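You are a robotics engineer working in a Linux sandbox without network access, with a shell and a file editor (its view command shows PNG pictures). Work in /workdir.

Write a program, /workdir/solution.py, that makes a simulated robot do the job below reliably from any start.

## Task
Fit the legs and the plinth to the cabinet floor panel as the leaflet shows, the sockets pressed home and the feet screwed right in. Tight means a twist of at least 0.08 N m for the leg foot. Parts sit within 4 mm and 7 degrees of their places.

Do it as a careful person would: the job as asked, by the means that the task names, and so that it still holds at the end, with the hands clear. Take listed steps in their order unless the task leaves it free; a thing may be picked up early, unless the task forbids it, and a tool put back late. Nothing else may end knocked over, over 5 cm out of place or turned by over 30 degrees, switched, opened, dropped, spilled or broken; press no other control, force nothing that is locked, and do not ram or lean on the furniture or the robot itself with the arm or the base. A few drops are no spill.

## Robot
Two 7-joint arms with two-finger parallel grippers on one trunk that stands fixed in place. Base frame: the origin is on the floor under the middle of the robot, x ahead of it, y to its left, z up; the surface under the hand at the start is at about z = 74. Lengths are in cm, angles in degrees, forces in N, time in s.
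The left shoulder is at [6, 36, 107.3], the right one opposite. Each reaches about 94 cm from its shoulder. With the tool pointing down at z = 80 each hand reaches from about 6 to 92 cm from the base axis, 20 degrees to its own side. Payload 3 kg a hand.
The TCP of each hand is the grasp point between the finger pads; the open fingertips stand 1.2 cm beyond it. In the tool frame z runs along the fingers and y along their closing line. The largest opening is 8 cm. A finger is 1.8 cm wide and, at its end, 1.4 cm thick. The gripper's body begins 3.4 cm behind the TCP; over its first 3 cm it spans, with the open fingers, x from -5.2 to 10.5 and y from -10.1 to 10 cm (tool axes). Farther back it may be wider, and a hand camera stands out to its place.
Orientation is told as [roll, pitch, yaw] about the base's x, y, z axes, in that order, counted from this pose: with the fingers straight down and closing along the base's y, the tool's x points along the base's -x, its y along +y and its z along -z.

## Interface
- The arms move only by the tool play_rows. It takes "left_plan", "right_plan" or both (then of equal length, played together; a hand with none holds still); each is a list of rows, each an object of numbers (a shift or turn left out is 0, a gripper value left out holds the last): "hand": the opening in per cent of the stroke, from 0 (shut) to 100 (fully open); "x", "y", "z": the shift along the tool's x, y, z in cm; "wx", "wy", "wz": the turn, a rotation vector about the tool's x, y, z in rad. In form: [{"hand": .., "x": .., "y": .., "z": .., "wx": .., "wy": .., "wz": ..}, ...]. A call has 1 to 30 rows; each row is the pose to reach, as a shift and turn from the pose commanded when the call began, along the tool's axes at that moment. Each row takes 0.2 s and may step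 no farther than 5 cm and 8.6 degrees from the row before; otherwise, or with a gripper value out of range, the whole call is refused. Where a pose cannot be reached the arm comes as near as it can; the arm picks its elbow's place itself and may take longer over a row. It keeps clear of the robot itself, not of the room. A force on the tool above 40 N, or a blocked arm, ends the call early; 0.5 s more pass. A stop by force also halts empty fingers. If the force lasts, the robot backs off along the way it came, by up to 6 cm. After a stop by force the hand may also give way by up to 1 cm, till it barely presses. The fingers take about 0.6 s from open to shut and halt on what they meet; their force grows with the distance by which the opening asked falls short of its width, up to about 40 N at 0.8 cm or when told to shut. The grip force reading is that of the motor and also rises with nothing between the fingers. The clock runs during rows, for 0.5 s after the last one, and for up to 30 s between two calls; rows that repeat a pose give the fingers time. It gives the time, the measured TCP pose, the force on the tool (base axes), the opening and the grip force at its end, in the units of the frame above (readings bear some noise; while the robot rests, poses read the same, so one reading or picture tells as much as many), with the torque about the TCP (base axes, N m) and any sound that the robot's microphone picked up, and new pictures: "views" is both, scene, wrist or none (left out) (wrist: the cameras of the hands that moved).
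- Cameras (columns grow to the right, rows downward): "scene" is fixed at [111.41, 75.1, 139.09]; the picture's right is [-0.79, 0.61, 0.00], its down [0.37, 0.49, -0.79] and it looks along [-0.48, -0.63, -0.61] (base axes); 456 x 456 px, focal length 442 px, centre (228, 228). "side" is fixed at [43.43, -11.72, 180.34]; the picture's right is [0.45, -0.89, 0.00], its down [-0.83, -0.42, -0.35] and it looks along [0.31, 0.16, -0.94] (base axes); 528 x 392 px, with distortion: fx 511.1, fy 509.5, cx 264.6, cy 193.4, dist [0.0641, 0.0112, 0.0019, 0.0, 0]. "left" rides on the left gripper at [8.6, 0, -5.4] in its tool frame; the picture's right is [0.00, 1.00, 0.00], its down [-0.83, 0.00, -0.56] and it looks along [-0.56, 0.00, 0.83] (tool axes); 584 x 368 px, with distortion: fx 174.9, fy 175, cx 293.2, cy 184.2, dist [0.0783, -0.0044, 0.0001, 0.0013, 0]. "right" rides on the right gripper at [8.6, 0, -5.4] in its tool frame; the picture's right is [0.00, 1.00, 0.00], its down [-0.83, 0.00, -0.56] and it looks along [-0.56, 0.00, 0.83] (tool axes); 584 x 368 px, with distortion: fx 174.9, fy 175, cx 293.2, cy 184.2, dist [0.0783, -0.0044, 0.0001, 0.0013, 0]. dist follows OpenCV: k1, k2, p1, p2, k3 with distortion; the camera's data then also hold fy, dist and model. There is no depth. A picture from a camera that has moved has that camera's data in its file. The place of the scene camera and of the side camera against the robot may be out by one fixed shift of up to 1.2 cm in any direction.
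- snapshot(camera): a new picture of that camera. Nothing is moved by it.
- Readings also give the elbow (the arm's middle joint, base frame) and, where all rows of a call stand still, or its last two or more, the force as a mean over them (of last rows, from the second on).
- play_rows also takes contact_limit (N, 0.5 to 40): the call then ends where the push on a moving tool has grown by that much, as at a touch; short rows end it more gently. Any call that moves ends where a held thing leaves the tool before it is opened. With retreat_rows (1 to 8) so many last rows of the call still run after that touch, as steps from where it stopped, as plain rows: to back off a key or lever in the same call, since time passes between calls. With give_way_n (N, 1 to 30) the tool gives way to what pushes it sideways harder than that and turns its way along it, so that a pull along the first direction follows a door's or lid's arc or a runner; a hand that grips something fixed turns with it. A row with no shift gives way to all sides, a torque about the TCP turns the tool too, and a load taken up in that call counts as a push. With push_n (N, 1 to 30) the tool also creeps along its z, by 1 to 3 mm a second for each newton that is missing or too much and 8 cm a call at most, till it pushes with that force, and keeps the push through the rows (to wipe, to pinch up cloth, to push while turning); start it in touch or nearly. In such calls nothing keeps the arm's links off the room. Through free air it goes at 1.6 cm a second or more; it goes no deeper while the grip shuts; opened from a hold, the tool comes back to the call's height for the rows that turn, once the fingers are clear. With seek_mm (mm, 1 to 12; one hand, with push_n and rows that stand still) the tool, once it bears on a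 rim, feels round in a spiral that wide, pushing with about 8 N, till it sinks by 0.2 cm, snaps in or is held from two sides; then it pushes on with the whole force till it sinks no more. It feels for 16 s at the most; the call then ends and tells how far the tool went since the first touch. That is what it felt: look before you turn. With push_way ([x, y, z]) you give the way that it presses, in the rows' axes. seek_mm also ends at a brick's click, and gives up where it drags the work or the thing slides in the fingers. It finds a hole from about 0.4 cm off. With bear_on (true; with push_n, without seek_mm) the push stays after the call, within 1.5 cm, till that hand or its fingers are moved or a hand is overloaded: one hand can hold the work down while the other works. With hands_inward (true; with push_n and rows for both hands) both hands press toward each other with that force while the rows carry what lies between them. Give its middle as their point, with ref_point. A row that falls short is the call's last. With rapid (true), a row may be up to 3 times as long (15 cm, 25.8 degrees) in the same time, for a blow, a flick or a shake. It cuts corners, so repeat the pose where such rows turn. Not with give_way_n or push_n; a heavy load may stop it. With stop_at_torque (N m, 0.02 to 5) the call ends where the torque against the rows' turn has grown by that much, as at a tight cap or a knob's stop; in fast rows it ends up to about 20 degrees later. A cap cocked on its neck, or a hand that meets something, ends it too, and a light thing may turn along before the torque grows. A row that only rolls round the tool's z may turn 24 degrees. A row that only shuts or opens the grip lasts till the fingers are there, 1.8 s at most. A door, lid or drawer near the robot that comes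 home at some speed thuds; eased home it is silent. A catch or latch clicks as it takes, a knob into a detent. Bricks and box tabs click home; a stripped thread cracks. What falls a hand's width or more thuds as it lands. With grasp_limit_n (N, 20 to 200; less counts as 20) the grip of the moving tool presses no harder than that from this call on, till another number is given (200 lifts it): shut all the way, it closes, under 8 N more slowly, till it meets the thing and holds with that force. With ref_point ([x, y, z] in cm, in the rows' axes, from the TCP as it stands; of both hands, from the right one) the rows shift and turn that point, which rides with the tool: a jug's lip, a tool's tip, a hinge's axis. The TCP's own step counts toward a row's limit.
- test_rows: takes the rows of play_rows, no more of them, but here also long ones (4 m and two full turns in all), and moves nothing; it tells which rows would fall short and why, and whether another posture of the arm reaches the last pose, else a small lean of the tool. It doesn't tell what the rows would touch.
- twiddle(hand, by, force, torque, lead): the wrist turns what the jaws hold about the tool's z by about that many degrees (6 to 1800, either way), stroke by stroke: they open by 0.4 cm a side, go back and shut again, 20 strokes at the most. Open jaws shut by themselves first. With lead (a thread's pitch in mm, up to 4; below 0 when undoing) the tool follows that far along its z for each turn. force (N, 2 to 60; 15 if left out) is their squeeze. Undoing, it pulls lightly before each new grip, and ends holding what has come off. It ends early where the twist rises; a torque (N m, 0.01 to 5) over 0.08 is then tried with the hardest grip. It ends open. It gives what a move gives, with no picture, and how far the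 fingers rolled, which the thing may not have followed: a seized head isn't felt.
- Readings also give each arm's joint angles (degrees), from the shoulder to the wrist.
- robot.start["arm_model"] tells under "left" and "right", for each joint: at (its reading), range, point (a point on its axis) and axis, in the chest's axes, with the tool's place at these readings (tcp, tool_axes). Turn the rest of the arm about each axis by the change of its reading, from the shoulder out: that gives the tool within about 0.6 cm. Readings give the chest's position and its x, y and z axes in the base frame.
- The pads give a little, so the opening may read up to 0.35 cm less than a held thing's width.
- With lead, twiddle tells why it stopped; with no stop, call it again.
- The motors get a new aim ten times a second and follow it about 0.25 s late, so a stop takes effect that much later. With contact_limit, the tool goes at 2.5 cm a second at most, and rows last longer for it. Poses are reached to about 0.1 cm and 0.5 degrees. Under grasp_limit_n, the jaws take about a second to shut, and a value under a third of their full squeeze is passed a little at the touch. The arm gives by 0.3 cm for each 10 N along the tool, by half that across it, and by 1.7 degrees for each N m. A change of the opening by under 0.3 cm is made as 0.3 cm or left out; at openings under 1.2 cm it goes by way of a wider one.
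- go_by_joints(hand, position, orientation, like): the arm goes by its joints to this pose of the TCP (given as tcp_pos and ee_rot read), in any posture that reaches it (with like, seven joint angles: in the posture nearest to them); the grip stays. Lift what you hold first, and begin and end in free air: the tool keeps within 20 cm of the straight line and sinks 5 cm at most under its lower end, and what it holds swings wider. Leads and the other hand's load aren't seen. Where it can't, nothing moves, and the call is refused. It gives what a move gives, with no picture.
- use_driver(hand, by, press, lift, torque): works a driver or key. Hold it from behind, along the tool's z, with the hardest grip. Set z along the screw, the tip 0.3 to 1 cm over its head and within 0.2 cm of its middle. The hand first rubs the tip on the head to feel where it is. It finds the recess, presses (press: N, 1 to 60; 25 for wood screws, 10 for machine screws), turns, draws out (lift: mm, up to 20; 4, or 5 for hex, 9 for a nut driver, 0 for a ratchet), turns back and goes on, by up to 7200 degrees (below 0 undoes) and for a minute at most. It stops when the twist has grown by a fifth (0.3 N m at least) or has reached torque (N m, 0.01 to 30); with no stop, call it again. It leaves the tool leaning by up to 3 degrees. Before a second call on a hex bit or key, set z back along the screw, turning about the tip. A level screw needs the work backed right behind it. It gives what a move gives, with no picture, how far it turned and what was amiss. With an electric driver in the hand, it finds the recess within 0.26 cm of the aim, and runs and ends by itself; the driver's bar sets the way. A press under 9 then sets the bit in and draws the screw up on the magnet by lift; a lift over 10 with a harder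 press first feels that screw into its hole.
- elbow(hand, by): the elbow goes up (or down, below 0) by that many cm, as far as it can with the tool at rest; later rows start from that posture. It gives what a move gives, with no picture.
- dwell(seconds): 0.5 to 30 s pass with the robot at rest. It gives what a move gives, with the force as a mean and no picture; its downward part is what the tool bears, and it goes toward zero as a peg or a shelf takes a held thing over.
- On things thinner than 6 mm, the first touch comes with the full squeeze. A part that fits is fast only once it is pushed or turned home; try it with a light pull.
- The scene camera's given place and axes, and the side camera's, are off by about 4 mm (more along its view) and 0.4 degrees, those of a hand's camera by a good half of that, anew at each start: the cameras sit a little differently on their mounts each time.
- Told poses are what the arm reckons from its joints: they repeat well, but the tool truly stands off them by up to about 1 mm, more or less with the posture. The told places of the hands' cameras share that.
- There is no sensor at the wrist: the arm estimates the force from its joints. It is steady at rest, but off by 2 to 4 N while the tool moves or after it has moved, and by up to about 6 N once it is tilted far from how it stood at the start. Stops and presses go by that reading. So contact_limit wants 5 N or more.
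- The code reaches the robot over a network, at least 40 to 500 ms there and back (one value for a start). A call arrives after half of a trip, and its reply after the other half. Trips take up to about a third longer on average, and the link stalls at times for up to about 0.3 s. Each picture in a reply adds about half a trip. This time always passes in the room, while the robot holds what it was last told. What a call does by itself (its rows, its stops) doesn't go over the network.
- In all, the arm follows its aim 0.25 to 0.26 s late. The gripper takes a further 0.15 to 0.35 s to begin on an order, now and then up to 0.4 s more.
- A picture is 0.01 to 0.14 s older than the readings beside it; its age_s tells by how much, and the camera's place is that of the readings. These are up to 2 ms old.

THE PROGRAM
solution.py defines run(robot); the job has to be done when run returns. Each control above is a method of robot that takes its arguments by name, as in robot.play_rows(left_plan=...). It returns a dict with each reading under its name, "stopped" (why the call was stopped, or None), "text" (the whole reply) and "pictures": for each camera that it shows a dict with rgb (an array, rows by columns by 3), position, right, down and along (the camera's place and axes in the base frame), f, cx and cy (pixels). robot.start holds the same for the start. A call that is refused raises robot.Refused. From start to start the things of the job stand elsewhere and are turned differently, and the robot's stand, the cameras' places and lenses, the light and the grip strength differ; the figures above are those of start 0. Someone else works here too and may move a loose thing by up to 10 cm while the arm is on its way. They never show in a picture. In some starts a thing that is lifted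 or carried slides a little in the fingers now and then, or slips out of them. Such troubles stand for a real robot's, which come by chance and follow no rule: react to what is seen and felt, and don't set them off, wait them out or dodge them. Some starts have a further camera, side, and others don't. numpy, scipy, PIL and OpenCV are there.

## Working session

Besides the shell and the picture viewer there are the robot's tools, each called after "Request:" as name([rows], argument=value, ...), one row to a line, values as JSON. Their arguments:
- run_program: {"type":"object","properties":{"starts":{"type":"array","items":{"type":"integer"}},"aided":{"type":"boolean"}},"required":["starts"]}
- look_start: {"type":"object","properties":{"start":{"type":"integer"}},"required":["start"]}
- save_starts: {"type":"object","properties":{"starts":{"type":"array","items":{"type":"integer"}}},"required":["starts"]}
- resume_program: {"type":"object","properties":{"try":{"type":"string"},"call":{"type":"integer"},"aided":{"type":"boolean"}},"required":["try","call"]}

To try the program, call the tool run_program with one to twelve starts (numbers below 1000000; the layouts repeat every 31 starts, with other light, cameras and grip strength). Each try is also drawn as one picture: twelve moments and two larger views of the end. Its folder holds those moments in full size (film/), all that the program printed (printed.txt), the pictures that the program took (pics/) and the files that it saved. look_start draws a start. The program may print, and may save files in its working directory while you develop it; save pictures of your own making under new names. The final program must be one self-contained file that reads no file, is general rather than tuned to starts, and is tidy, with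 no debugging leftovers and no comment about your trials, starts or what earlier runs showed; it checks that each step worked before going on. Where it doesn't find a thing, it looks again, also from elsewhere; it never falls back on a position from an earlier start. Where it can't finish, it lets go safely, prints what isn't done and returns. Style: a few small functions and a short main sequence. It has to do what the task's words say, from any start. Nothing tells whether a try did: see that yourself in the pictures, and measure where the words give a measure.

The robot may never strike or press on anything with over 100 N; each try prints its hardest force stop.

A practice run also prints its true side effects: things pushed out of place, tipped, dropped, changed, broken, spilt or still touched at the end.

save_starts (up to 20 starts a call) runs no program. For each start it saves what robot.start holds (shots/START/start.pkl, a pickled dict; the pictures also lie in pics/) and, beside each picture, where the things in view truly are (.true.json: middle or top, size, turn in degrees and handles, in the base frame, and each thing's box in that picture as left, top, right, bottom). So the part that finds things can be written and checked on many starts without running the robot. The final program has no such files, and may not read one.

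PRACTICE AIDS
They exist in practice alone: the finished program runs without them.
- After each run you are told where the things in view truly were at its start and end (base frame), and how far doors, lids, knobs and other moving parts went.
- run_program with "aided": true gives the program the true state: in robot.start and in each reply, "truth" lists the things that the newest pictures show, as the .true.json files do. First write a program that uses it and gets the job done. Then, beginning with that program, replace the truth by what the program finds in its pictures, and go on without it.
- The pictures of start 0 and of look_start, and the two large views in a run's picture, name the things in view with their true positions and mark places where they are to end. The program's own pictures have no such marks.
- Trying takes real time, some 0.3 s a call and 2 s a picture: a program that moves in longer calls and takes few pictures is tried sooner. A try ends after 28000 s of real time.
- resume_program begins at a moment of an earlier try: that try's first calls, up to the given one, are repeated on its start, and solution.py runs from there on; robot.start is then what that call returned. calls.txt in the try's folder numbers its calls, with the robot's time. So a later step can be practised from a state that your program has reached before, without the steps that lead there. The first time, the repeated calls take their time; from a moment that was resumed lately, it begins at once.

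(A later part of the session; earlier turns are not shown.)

View /workdir/o.png

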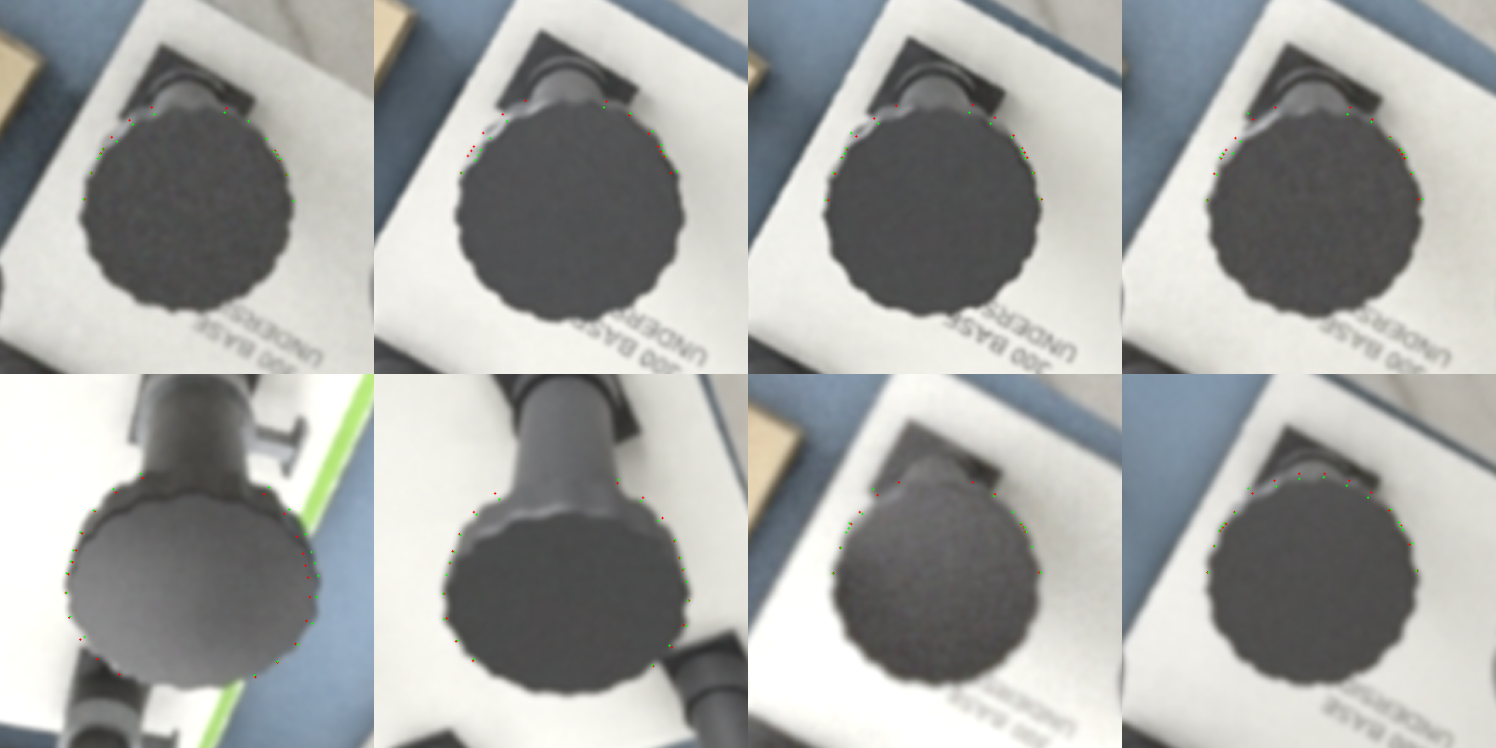

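```bash
cd /workdir && cmp solution.py clean_054.py && wc -l solution.py && cat src/d_bench.py
```

```text
1694 solution.py
# ---------------------------------------------------------------- the bench

ROUNDS = ((72, 32, 105), (68, 24, 108), (76, 40, 104))  # where to look from: ahead, beside the panel, height


class Part:
    """A part: loose, with its pose in the base frame, or on a leg, with its pose on the panel."""

    def __init__(self, kind, pose, leg=None):
        self.kind, self.pose, self.leg = kind, pose, leg
        self.handled = False  # a hand has been at it since it was last seen
        self.done = False


class Bench:
    """The two arms and all that is known of the things before them."""
    MAP = Grid(0.3, [TRAY_TOP])

    def __init__(self, robot):
        self.arms = [Arm(robot, 'left'), Arm(robot, 'right')]
        self.panel = None
        self.parts = []
        self.ground = np.full(self.MAP.points.shape[:2], TRAY_TOP, np.float32)
        self.table = np.zeros(self.ground.shape, bool)  # where parts can lie

    def where(self, part):
        return part.pose if part.leg is None else self.panel @ part.pose

    def fitted(self, kind, leg):
        return next((part for part in self.parts if (part.kind, part.leg) == (kind, leg)), None)

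    def vacant(self, kind):
        return [leg for leg in KINDS[kind].legs if not self.fitted(kind, leg)]

    def loose(self, kind):
        """The loose parts of a kind; if some lie on the panel, where they are in the way, only those."""
        loose = [part for part in self.parts if (part.kind, part.leg) == (kind, None)]
        return [part for part in loose if over_panel(self.panel, part.pose[:3, 3])] or loose

    def things(self, *without):
        """Kind and pose of the parts that are not in a hand."""
        without += tuple(arm.load for arm in self.arms)
        return [(part.kind, self.where(part)) for part in self.parts if part not in without]

    def heights(self, margin, *without):
        """A map of the highest thing within a margin of each cell."""
        panel = [] if self.panel is None else [('panel', self.panel)]
        return self.MAP.heights(self.things(*without) + panel, margin, self.ground)

    def floor(self):
        """A map of the surfaces that parts can lie on; inf elsewhere."""
        return np.where(self.table, self.MAP.heights([('panel', self.panel)], 0, self.ground), np.inf)

    def clearance(self, heights, points):
        """How far the points stay above a map of heights."""
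        return (points[:, 2] - heights[self.MAP.cells(points)]).min()

    def free_spots(self, part):
        """Level places with room for a part, one about the panel and one before each arm."""
        floor, room = self.heights(0, part), 0
        for level in (TABLE, PANEL_TOP, TRAY_TOP)[:2 if part.kind == 'tube' else 3]:  # a tray's holes would tip a tube
            flat = np.pad((abs(floor - level) < 0.1) & self.table, 1)
            room += ndimage.distance_transform_edt(flat, self.MAP.size)[1:-1, 1:-1].clip(max=12)
        free = room > (7.5 if part.kind == 'tube' else 4.5)
        spots = np.c_[self.MAP.points[free][:, 0, :2], floor[free]]
        aims = [self.panel[:3, 3]] + [arm.shoulder + (58, 0, -30) for arm in self.arms]
        return [spots[(norm(spots - aim, axis=1) - 2 * room[free]).argmin()] for aim in aims if free.any()]

    def travel(self, arm, goal, width=None):
        """Take a hand and its load up, over all that is in the way, and down to the goal."""
        points, heights = hand_points(8), self.heights(1.5)
        if arm.load:
            points = np.vstack([points, place(arm.held, points_of(arm.load.kind))])
        way = arm.way(arm.pose, [goal], 1.5)
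        level = max(pose[2, 3] - self.clearance(heights, arm.bulk(pose, points)) for pose in way) + 3
        up, over = (arm.leant(raised(pose, max(level - pose[2, 3], 0))) for pose in (arm.pose, goal))
        if norm((goal - arm.pose)[:2, 3]) > 1 or angle_between(goal, arm.pose) > 3 or level < goal[2, 3]:
            arm.must_go(up, over, width=width)
        if level > goal[2, 3]:
            arm.must_go(goal, step=1.2, width=width)

    def park(self, arm):
        if norm(arm.pose - arm.rest) > 0.5:
            self.travel(arm, arm.rest, width=8)
            arm.unwind()

    def make_way(self, arm):
        """Get an arm ready for work, with the other one out of its way."""
        for other in self.arms:
            if other is not arm or arm.wound:
                self.park(other)

    def look_from(self, arm, at, yaw):
        """Take a picture from a place, or from as near to it as the arm gets."""
        pose = tool(at, yaw)
        while arm.slack(pose) < 1:
            pose = shifted(pose, unit(arm.shoulder - pose[:3, 3]) * (1, 1, 0))
        self.make_way(arm)
        rise = max(3 - self.clearance(self.heights(1.5), place(pose, hand_points(8))), 0)
        with contextlib.suppress(Upset):
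            self.travel(arm, arm.leant(raised(pose, rise)))
        return arm.look()

    def look_across(self, arm, pose):
        """A picture of a place of work with the hand turned by a quarter: one picture alone ranges poorly."""
        yaw = heading(pose @ FINGERS_DOWN) - np.copysign(90, arm.split(pose)[5])
        return self.look_from(arm, (*pose[:2, 3], SAFE_LEVEL + 2), yaw)

    def look_round(self, x, aside, height):
        """Pictures of the bench left and right of the panel, each from four sides."""
        return [self.look_from(arm, (x + ahead, self.panel[1, 3] + (aside + out) * arm.side, height), yaw * arm.side)
                for arm in self.arms for ahead, out, yaw in ((0, -13, 60), (0, 2, 0), (2, 14, -65), (8, 2, -175))]

    def look_closely(self, at):
        """Pictures of a spot from close by, from four sides."""
        arm = min(self.arms, key=lambda arm: norm(arm.shoulder - at))
        return [self.look_from(arm, at + 9 * UP, yaw * arm.side) for yaw in (90, 0, -90, -175)]

    def find_panel(self):
        """Find the bare panel, and set up both hand cameras on its holes. Gives the pictures."""
        left = self.arms[0]
        views = []
        for x, y in ((70, 14), (76, 0), (70, 30), (62, 10)):
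            views.append(self.look_from(left, (x, y, 106), 0))
            self.panel, score = spot_panel(views)
            if score > 0.75:
                break
        else:
            self.panel = None
            raise Upset('the panel was not found')
        for arm in self.arms:
            for x, y, z, yaw in ((-3, 2, 17, 70), (-3, 4, 20, 0), (-3, 7, 17, -75), (-6, 2, 17, -170)):
                views.append(self.look_from(arm, place(self.panel, np.array([x, y * arm.side, z])), yaw * arm.side))
        self.panel = spot_panel(views)[0]
        views += self.look_round(*ROUNDS[0])
        rough, self.panel = self.panel, None
        for x, y in ((0, 0), (0, 1.3), (0, -1.3), (1.3, 0), (-1.3, 0)):
            panel, quality = calibrate(views, shifted(rough, (x, y, 0)))
            if quality > 0.7:
                self.panel = panel
                return views
        raise Upset("the panel's holes were not made out")

    def follow_panel(self, views, hiding=()):
        """Refine the panel's pose by its holes and sockets; gives how well they were met."""
        def measure(panel, reach):
            standing = [(part.kind, panel @ part.pose) for part in self.parts if part.leg is not None]
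            return [edges(view, 'socket' if self.fitted('socket', leg) else 'holes', at, reach,
                          [other for other in standing if norm(other[1] - at) > 0.1] + list(hiding), ground=PANEL_TOP)
                    for view in views for leg in range(4) for at in [panel @ seat('socket', leg, 0)]]

        def swung(turn, x, y):
            start = self.panel @ frame((x, y, 0), turn) @ frame((-x, -y, 0))
            return fit(measure, start, (0.5, 0.5, 0.01, 0, 0, 2))
        panel, quality = swung(0, 0, 0)
        if quality < 0.75:  # work on a leg may have swung the panel round it
            other = max((swung(turn, *leg) for turn in (3, -3, 6, -6) for leg in LEGS), key=lambda found: found[1])
            panel, quality = other if other[1] > 0.83 else (panel, quality)
        if quality > 0.5:
            self.panel = panel
        return quality

    def refind_panel(self, arm, fewest=2):
        """Find the panel again after it has moved. Gives the pictures."""
        views = []
        for x, y, yaw in ((-2, 2, 0), (2, 6, -75), (4, 0, -170), (0, -4, 70)):
            views.append(self.look_from(arm, self.panel[:3, 3] + (x, y * arm.side, 28), yaw * arm.side))
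            panel, score = spot_panel(views)
            if len(views) >= fewest and score > 0.6:
                before, self.panel = self.panel, panel
                if self.follow_panel(views) > 0.6:
                    return views
                self.panel = before
        raise Upset('the panel was not found again')

    def sight(self, part, view, earlier):
        """Refine where a part stands; gives how far that is from where it was thought to be."""
        views = [view, *earlier]
        if part.leg is not None and self.follow_panel(views) < 0.4:
            raise Upset('the panel is not where it was')
        before = self.where(part)
        if part.leg is None:
            tilt = 14 if part.kind == 'foot' and before[2, 3] < TABLE + 0.1 else 0.1  # it may lean on a tray's edge
            pose, quality = best_fit(views, part.kind, before, self.things(part), (1, 1, 0.02, tilt, tilt, 8))
        else:
            pose, quality = fit_part(views, part.kind, before, self.things(part), FIXED)
        if quality < 0.45 or part.kind == 'tube' and fit_part([view], 'tube', pose, self.things(part), FIXED)[1] < 0.5:
            raise Upset(f'a {part.kind} is not where it was')
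        part.pose = pose if part.leg is None else inv(self.panel) @ pose
        return norm((pose - before)[:3, 3])

    def tube_top_offset(self, view, leg, hiding):
        """How far the top of a fitted tube stands off the axis of its leg."""
        tube = self.fitted('tube', leg)
        if not tube:
            return np.zeros(3)
        pose, others = self.where(tube), self.things(tube) + hiding
        leaning, quality = fit(lambda at, reach: [edges(view, 'tube', at, reach, others)],
                               pose, (0.03, 0.03, 0.01, 1.5, 1.5, 0), reaches=(0.4, 0.4, 0.2, 0.2))
        return (place(leaning, 11.6 * UP) - place(pose, 11.6 * UP)) * (1, 1, 0) * (quality > 0.5)

    def sits(self, part, views):
        """How well the pictures show a part where it should be."""
        before = self.where(part)
        if part.kind == 'clip' and part.leg is not None:
            return fit_tab(views, before, self.things(part))[1]
        pose, quality = fit_part(views, part.kind, before, self.things(part), FIXED)
        return quality * (norm((pose - before)[:3, 3]) < 0.45)

    def inspect(self, arm, part):
        """See whether a part sits in its place on the panel, if need be from several sides."""
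        view = arm.look()
        if self.follow_panel([view]) > 0.45 and self.sits(part, [view]) > 0.5:
            return True
        return self.sits(part, self.refind_panel(arm)) > 0.45

    def still_there(self, part, views):
        """Whether a part is where it was. One that was seen fitted is, unless pictures see through its place."""
        if part.leg is None:
            return not part.handled and self.sits(part, views) > 0.55
        spot = middle(part.kind, self.where(part)) + UP * (part.kind == 'foot')
        if part.handled:
            return self.sits(part, views + self.look_closely(spot)) > 0.5
        return self.sits(part, views) > 0.4 or sum(view.bare(spot, self.panel) for view in views) < 2

    def clip_turn(self, clip):
        """How far a fitted clip has swung round on its tube."""
        views = self.look_closely(self.where(clip)[:3, 3] + 5 * UP)
        if self.follow_panel(views) < 0.4:
            raise Upset('the panel is not where it was')
        pose, quality = fit_tab(views, self.where(clip), self.things(clip))
        if quality < 0.4:
            raise Upset('a clip is not where it was')
        clip.pose = frame(clip.pose[:3, 3], heading(inv(self.panel) @ pose))
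        return heading(clip.pose)

    def plinth_offset(self, arm, plinth):
        """How far the fitted plinth stands off the panel's middle, seen from behind with both ends in sight."""
        views = [self.look_from(arm, place(self.panel, np.array([x, 0, 23])), heading(self.panel)) for x in (5, 9)]
        if self.follow_panel(views) < 0.6:
            raise Upset('the panel is not where it was')
        pose, quality = fit_part(views, 'plinth', self.where(plinth), self.things(plinth), (0.1, 1, 0.05, 0.1, 0.1, 1))
        if quality < 0.45:
            raise Upset('the plinth is not where it was')
        return (inv(self.panel) @ pose)[1, 3]

    def missing(self):
        return sum(len(spec.legs) for spec in KINDS.values()) - len(self.parts)

    def undone(self):
        """What is left to do, in words."""
        done = Counter(part.kind for part in self.parts if part.done)
        return ', '.join(f'{left} x {kind}' for kind, spec in KINDS.items() if (left := len(spec.legs) - done[kind]))

    def add(self, found):
        """List new parts. One that seems to stand nearly upright, a little off the surface, stands on it."""
        for kind, pose in found:
            level = self.floor()[self.MAP.cells(pose[None, :3, 3])][0]
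            flat = pose[2, 2] > 0.975 and abs(pose[2, 3] - level) < 0.7
            self.parts.append(Part(kind, frame((*pose[:2, 3], level), heading(pose)) if flat else pose))

    def search(self, views):
        """List the parts that are missing: many as they were laid out, the last two however they lie."""
        def find(pictures, stances, least=0.5):
            return find_parts(pictures, self.panel, self.floor(), stances, self.things(), least)
        if self.missing() > 2:
            self.add(find(views, LAID_OUT))
        if self.missing() in (1, 2):
            count = len(self.parts)
            self.add(find(views, LAID_OUT + FALLEN, 0.3))
            close = [view for part in self.parts[count:] for view in self.look_closely(middle(part.kind, part.pose))]
            del self.parts[count:]
            found = find(views + close, LAID_OUT + FALLEN, 0.4) if close else []
            self.add([(kind, any_way_round(views + close, kind, pose, self.things())) for kind, pose in found])

    def take_stock(self):
        """Find the panel and all parts, looking again from elsewhere for those that are missing."""
        if self.panel is None:
            views = self.find_panel()
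        else:
            views = self.refind_panel(self.arms[0], 4) + self.look_round(*ROUNDS[0])
        self.map_ground(views)
        self.parts = [part for part in self.parts if self.still_there(part, views)]
        for part in self.parts:
            part.handled = False
            if part.leg is not None and part.kind not in ('foot', 'plinth'):
                part.done = part.kind != 'clip' or part.done and not self.vacant('plinth')
        self.search(views)
        for place_to_look in ROUNDS[1:]:
            if self.missing():
                self.search(self.look_round(*place_to_look))

    def map_ground(self, views):
        """Map the table, the trays on it, and the slope of whatever stands behind them."""
        cells = self.MAP.points[..., 0, :]
        blue, low_blue = np.array([[view.sample(view.blue / (view.light + 0.4), at) for view in views]
                                   for at in (cells, cells + (TABLE - TRAY_TOP) * UP)])
        top = (low_blue > 0.13).any(0)
        seen_past = (blue > -0.1) & [view.bare(cells, self.panel) for view in views]
        trays = patches(((blue < -0.2).sum(0) > 2) & ~seen_past.any(0), rectangle_round)
        behind = ~top & ~trays & ~over_panel(self.panel, cells) & (cells[..., 0] > 85)
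        slope = 1.8 * self.MAP.size * ndimage.binary_opening(behind, np.ones((15, 45))).cumsum(0)
        self.ground = np.float32(np.where(trays, TRAY_TOP, TABLE + slope))
        self.table = patches(top, cv2.convexHull) & (trays | (slope == 0))
```

Request:
run_program(starts=[606,607,608,609,610,611])

```text
start 606: the program ran to its end; ended at 1512 s after 547 calls; force stops 0; side effects: none; picture: runs/055_start606/film.png
truly, at the start (base frame, cm): cabinet floor panel middle [71.2, 8.1, 74.9], turned -88.0 degrees; leg tube middle [85.6, -13.1, 80.2], turned -94.0 degrees; leg tube middle [85.2, -19.0, 80.2], turned -94.0 degrees; leg tube middle [84.8, -25.0, 80.2], turned -94.0 degrees; leg tube middle [84.4, -31.0, 80.2], turned -94.0 degrees; plinth clip middle [81.8, 40.3, 77.1], turned -82.0 degrees; plinth clip middle [83.0, 31.4, 77.1], turned -82.0 degrees; plinth middle [73.5, 46.3, 83.6], turned 8.0 degrees; leg socket middle [65.1, 38.0, 77.1], turned -82.0 degrees; leg foot middle [66.8, -15.9, 76.1], turned -94.0 degrees; leg socket middle [66.3, 29.1, 77.1], turned -82.0 degrees; leg foot middle [64.8, -33.7, 75.8], turned 8.0 degrees; leg socket middle [73.0, 39.1, 77.1], turned -82.0 degrees; leg foot middle [75.8, -16.4, 76.1], turned -94.0 degrees; leg socket middle [74.2, 30.2, 77.1], turned -82.0 degrees; leg foot middle [75.2, -26.4, 76.1], turned -94.0 degrees
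truly, at the end (base frame, cm): cabinet floor panel middle [67.3, 8.6, 74.9], turned -87.0 degrees; leg tube middle [58.0, -0.6, 82.0], turned -90.0 degrees; leg tube middle [57.2, 17.0, 82.0], turned -89.0 degrees; leg tube middle [75.1, 0.1, 82.0], turned -149.0 degrees; leg tube middle [74.4, 17.7, 82.0], turned -90.0 degrees; plinth clip middle [75.2, 17.8, 79.1], turned -87.0 degrees; plinth clip middle [76.0, 0.2, 79.1], turned -86.0 degrees; plinth middle [79.1, 9.2, 83.0], turned -87.0 degrees; leg socket middle [74.4, 17.7, 76.5], turned -87.0 degrees; leg foot middle [74.4, 17.7, 87.4], turned -62.0 degrees; leg socket middle [57.2, 17.0, 76.6], turned -87.0 degrees; leg foot middle [58.0, -0.6, 87.4], turned 34.0 degrees; leg socket middle [75.2, 0.2, 76.6], turned 93.0 degrees; leg foot middle [75.1, 0.1, 87.4], turned -76.0 degrees; leg socket middle [58.0, -0.6, 76.6], turned -87.0 degrees; leg foot middle [57.2, 17.0, 87.4], turned -49.0 degrees
Trouble: the left hand did not get there: stopped in row 3 (left hand): the held thing left the tool.
The legs and the plinth are fitted.

start 607: the program ran to its end; ended at 1428 s after 503 calls; force stops 0; side effects: none; picture: runs/055_start607/film.png
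truly, at the start (base frame, cm): cabinet floor panel middle [71.3, 7.1, 74.9], turned -87.0 degrees; leg tube middle [81.9, -11.7, 80.2], turned -89.0 degrees; leg tube middle [82.1, -17.7, 80.2], turned -89.0 degrees; leg tube middle [82.2, -23.7, 80.2], turned -89.0 degrees; leg tube middle [82.3, -29.7, 80.2], turned -89.0 degrees; plinth clip middle [84.3, 40.9, 77.1], turned -89.0 degrees; plinth clip middle [84.6, 31.9, 77.1], turned -88.0 degrees; plinth middle [76.8, 47.8, 83.6], turned 2.0 degrees; leg socket middle [67.4, 40.5, 77.1], turned -88.0 degrees; leg foot middle [63.5, -16.0, 76.1], turned -89.0 degrees; leg socket middle [67.7, 31.5, 77.1], turned -88.0 degrees; leg foot middle [69.5, -33.8, 75.8], turned 18.0 degrees; leg socket middle [75.4, 40.7, 77.1], turned -88.0 degrees; leg foot middle [72.5, -15.9, 76.1], turned -89.0 degrees; leg socket middle [75.7, 31.7, 77.1], turned -88.0 degrees; leg foot middle [72.7, -25.9, 76.1], turned -89.0 degrees
truly, at the end (base frame, cm): cabinet floor panel middle [66.8, 7.7, 74.9], turned -86.0 degrees; leg tube middle [57.7, -1.7, 82.0], turned -25.0 degrees; leg tube middle [74.8, -0.6, 82.0], turned -146.0 degrees; leg tube middle [56.5, 15.9, 82.0], turned -28.0 degrees; leg tube middle [73.6, 17.0, 82.0], turned -87.0 degrees; plinth clip middle [74.4, 17.0, 79.1], turned -87.0 degrees; plinth clip middle [75.6, -0.6, 79.1], turned -87.0 degrees; plinth middle [78.5, 8.5, 83.0], turned -86.0 degrees; leg socket middle [73.7, 17.0, 76.6], turned -86.0 degrees; leg foot middle [73.6, 17.0, 87.4], turned -54.0 degrees; leg socket middle [57.7, -1.7, 76.6], turned -86.0 degrees; leg foot middle [57.7, -1.7, 87.4], turned -36.0 degrees; leg socket middle [74.8, -0.6, 76.6], turned 94.0 degrees;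 leg foot middle [74.8, -0.6, 87.4], turned -70.0 degrees; leg socket middle [56.5, 15.8, 76.6], turned -86.0 degrees; leg foot middle [56.5, 15.9, 87.4], turned -58.0 degrees
The legs and the plinth are fitted.

start 608: the program ran to its end; ended at 1605 s after 623 calls; force stops 0; side effects: none; picture: runs/055_start608/film.png
truly, at the start (base frame, cm): cabinet floor panel middle [74.0, 9.2, 74.9], turned -101.0 degrees; leg tube middle [83.2, -11.3, 80.2], turned -86.0 degrees; leg tube middle [83.6, -17.3, 80.2], turned -86.0 degrees; leg tube middle [84.1, -23.2, 80.2], turned -86.0 degrees; leg tube middle [84.5, -29.2, 80.2], turned -86.0 degrees; plinth clip middle [82.2, 42.1, 77.1], turned -100.0 degrees; plinth clip middle [80.7, 33.2, 77.1], turned -100.0 degrees; plinth middle [76.2, 50.4, 83.6], turned -10.0 degrees; leg socket middle [65.6, 45.0, 77.1], turned -100.0 degrees; leg foot middle [65.0, -16.6, 76.1], turned -86.0 degrees; leg socket middle [64.1, 36.2, 77.1], turned -100.0 degrees; leg foot middle [65.8, -26.6, 76.1], turned -86.0 degrees; leg socket middle [73.5, 43.6, 77.1], turned -100.0 degrees; leg foot middle [74.0, -16.0, 76.1], turned -86.0 degrees; leg socket middle [72.0, 34.8, 77.1], turned -100.0 degrees; leg foot middle [74.6, -35.7, 75.8], turned -138.0 degrees
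truly, at the end (base frame, cm): cabinet floor panel middle [67.6, 7.7, 74.9], turned -87.0 degrees; leg tube middle [57.5, 16.1, 82.0], turned -90.0 degrees; leg tube middle [58.3, -1.5, 82.0], turned -90.0 degrees; leg tube middle [75.5, -0.7, 82.0], turned -89.0 degrees; leg tube middle [74.7, 16.8, 82.0], turned -88.0 degrees; plinth clip middle [75.5, 16.9, 79.1], turned -87.0 degrees; plinth clip middle [76.3, -0.7, 79.1], turned -88.0 degrees; plinth middle [79.4, 8.2, 83.0], turned -87.0 degrees; leg socket middle [74.7, 16.8, 76.5], turned -87.0 degrees; leg foot middle [74.7, 16.8, 87.4], turned -53.0 degrees; leg socket middle [58.3, -1.5, 76.6], turned -87.0 degrees; leg foot middle [57.5, 16.1, 87.4], turned -58.0 degrees; leg socket middle [75.5, -0.7, 76.6], turned 93.0 degrees; leg foot middle [75.5, -0.7, 87.4], turned -71.0 degrees; leg socket middle [57.5, 16.1, 76.6], turned -87.0 degrees; leg foot middle [58.4, -1.6, 87.4], turned -4.0 degrees
Trouble: a tube did not go into its place.
The legs and the plinth are fitted.

start 609: the program ran to its end; ended at 1319 s after 521 calls; force stops 0; side effects: none; picture: runs/055_start609/film.png
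truly, at the start (base frame, cm): cabinet floor panel middle [72.5, 10.4, 74.9], turned -84.0 degrees; leg tube middle [83.2, -11.4, 80.2], turned -89.0 degrees; leg tube middle [83.4, -17.4, 80.2], turned -89.0 degrees; leg tube middle [83.5, -23.4, 80.2], turned -89.0 degrees; leg tube middle [83.6, -29.4, 80.2], turned -89.0 degrees; plinth clip middle [81.9, 43.0, 77.1], turned -87.0 degrees; plinth clip middle [82.4, 34.0, 77.1], turned -87.0 degrees; plinth middle [74.2, 49.7, 83.6], turned 3.0 degrees; leg socket middle [65.1, 42.2, 77.1], turned -87.0 degrees; leg foot middle [64.8, -15.8, 76.1], turned -89.0 degrees; leg socket middle [65.5, 33.2, 77.1], turned -87.0 degrees; leg foot middle [75.2, -34.3, 75.8], turned -155.0 degrees; leg socket middle [73.1, 42.6, 77.1], turned -87.0 degrees; leg foot middle [73.8, -15.6, 76.1], turned -89.0 degrees; leg socket middle [73.5, 33.6, 77.1], turned -87.0 degrees; leg foot middle [74.0, -25.6, 76.1], turned -89.0 degrees
truly, at the end (base frame, cm): cabinet floor panel middle [68.0, 10.7, 74.9], turned -84.0 degrees; leg tube middle [59.3, 0.9, 82.0], turned -86.0 degrees; leg tube middle [57.4, 18.4, 82.0], turned -86.0 degrees; leg tube middle [74.5, 20.2, 82.0], turned -84.0 degrees; leg tube middle [76.3, 2.7, 82.0], turned -84.0 degrees; plinth clip middle [75.3, 20.3, 79.1], turned -85.0 degrees; plinth clip middle [77.1, 2.8, 79.1], turned -85.0 degrees; plinth middle [79.6, 11.8, 83.0], turned -84.0 degrees; leg socket middle [74.5, 20.2, 76.5], turned -84.0 degrees; leg foot middle [74.5, 20.2, 87.4], turned -47.0 degrees; leg socket middle [59.3, 0.9, 76.6], turned -84.0 degrees; leg foot middle [59.3, 0.9, 87.4], turned 150.0 degrees; leg socket middle [76.4, 2.7, 76.5], turned 96.0 degrees; leg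 foot middle [76.3, 2.7, 87.4], turned -85.0 degrees; leg socket middle [57.4, 18.4, 76.6], turned -84.0 degrees; leg foot middle [57.4, 18.4, 87.4], turned -82.0 degrees
Trouble: a clip is not where it was.
The legs and the plinth are fitted.

start 610: the program ran to its end; ended at 1462 s after 521 calls; force stops 0; side effects: none; picture: runs/055_start610/film.png
truly, at the start (base frame, cm): cabinet floor panel middle [72.4, 9.3, 74.9], turned -95.0 degrees; leg tube middle [80.5, -11.9, 80.2], turned -81.0 degrees; leg tube middle [81.5, -17.8, 80.2], turned -81.0 degrees; leg tube middle [82.4, -23.7, 80.2], turned -81.0 degrees; leg tube middle [83.4, -29.7, 80.2], turned -81.0 degrees; plinth clip middle [82.5, 42.2, 77.1], turned -92.0 degrees; plinth clip middle [82.2, 33.2, 77.1], turned -92.0 degrees; plinth middle [75.4, 49.6, 83.6], turned -2.0 degrees; leg socket middle [65.6, 42.8, 77.1], turned -92.0 degrees; leg foot middle [62.9, -18.8, 76.1], turned -81.0 degrees; leg socket middle [65.3, 33.8, 77.1], turned -92.0 degrees; leg foot middle [64.5, -28.6, 76.1], turned -81.0 degrees; leg socket middle [73.6, 42.6, 77.1], turned -92.0 degrees; leg foot middle [71.8, -17.3, 76.1], turned -81.0 degrees; leg socket middle [73.3, 33.6, 77.1], turned -92.0 degrees; leg foot middle [73.3, -27.2, 76.1], turned -81.0 degrees
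truly, at the end (base frame, cm): cabinet floor panel middle [66.6, 10.4, 74.9], turned -100.0 degrees; leg tube middle [55.6, 3.4, 82.0], turned -41.0 degrees; leg tube middle [58.5, 20.7, 82.0], turned -101.0 degrees; leg tube middle [75.5, 17.8, 82.0], turned -101.0 degrees; leg tube middle [72.5, 0.4, 82.0], turned -102.0 degrees; plinth clip middle [76.3, 17.6, 79.1], turned -98.0 degrees; plinth clip middle [73.3, 0.3, 79.1], turned -100.0 degrees; plinth middle [78.3, 8.4, 83.0], turned -100.0 degrees; leg socket middle [75.5, 17.8, 76.6], turned -100.0 degrees; leg foot middle [75.5, 17.8, 87.4], turned -59.0 degrees; leg socket middle [55.6, 3.4, 76.6], turned -100.0 degrees; leg foot middle [58.5, 20.7, 87.4], turned -49.0 degrees; leg socket middle [72.5, 0.4, 76.5], turned 80.0 degrees; leg foot middle [72.5, 0.4, 87.4], turned -78.0 degrees; leg socket middle [58.5, 20.7, 76.6], turned -100.0 degrees; leg foot middle [55.6, 3.4, 87.4], turned -68.0 degrees
Trouble: the left hand did not get there: stopped in row 9 (left hand): the held thing left the tool.
The legs and the plinth are fitted.

start 611: the program ran to its end; ended at 1405 s after 526 calls; force stops 0; side effects: none; picture: runs/055_start611/film.png
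truly, at the start (base frame, cm): cabinet floor panel middle [72.7, 11.9, 74.9], turned -90.0 degrees; leg tube middle [82.2, -11.5, 80.2], turned -81.0 degrees; leg tube middle [83.1, -17.4, 80.2], turned -81.0 degrees; leg tube middle [84.0, -23.3, 80.2], turned -81.0 degrees; leg tube middle [85.0, -29.2, 80.2], turned -81.0 degrees; plinth clip middle [76.7, 42.2, 77.1], turned -89.0 degrees; plinth clip middle [76.8, 33.2, 77.1], turned -89.0 degrees; plinth middle [69.2, 49.2, 83.6], turned 1.0 degrees; leg socket middle [59.8, 42.0, 77.1], turned -89.0 degrees; leg foot middle [64.5, -18.2, 76.1], turned -81.0 degrees; leg socket middle [59.9, 33.0, 77.1], turned -89.0 degrees; leg foot middle [66.1, -28.1, 76.1], turned -81.0 degrees; leg socket middle [67.8, 42.1, 77.1], turned -89.0 degrees; leg foot middle [73.4, -16.9, 76.1], turned -81.0 degrees; leg socket middle [67.9, 33.1, 77.1], turned -89.0 degrees; leg foot middle [75.0, -26.7, 76.1], turned -81.0 degrees
truly, at the end (base frame, cm): cabinet floor panel middle [68.5, 12.4, 74.9], turned -89.0 degrees; leg tube middle [59.0, 3.4, 82.0], turned -91.0 degrees; leg tube middle [58.7, 21.0, 82.0], turned -91.0 degrees; leg tube middle [75.9, 21.3, 82.0], turned -30.0 degrees; leg tube middle [76.2, 3.8, 82.0], turned -31.0 degrees; plinth clip middle [76.7, 21.4, 79.1], turned -88.0 degrees; plinth clip middle [77.1, 3.8, 79.1], turned -89.0 degrees; plinth middle [80.4, 12.7, 83.0], turned -89.0 degrees; leg socket middle [75.9, 21.3, 76.5], turned -89.0 degrees; leg foot middle [75.9, 21.3, 87.4], turned -18.0 degrees; leg socket middle [59.0, 3.4, 76.6], turned -89.0 degrees; leg foot middle [59.0, 3.4, 87.4], turned -53.0 degrees; leg socket middle [76.2, 3.8, 76.6], turned 91.0 degrees; leg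 foot middle [76.2, 3.8, 87.4], turned -66.0 degrees; leg socket middle [58.7, 21.0, 76.6], turned -89.0 degrees; leg foot middle [58.7, 21.0, 87.4], turned -41.0 degrees
Trouble: the left hand did not get there: stopped in row 6 (left hand): the held thing left the tool.
The legs and the plinth are fitted.
```

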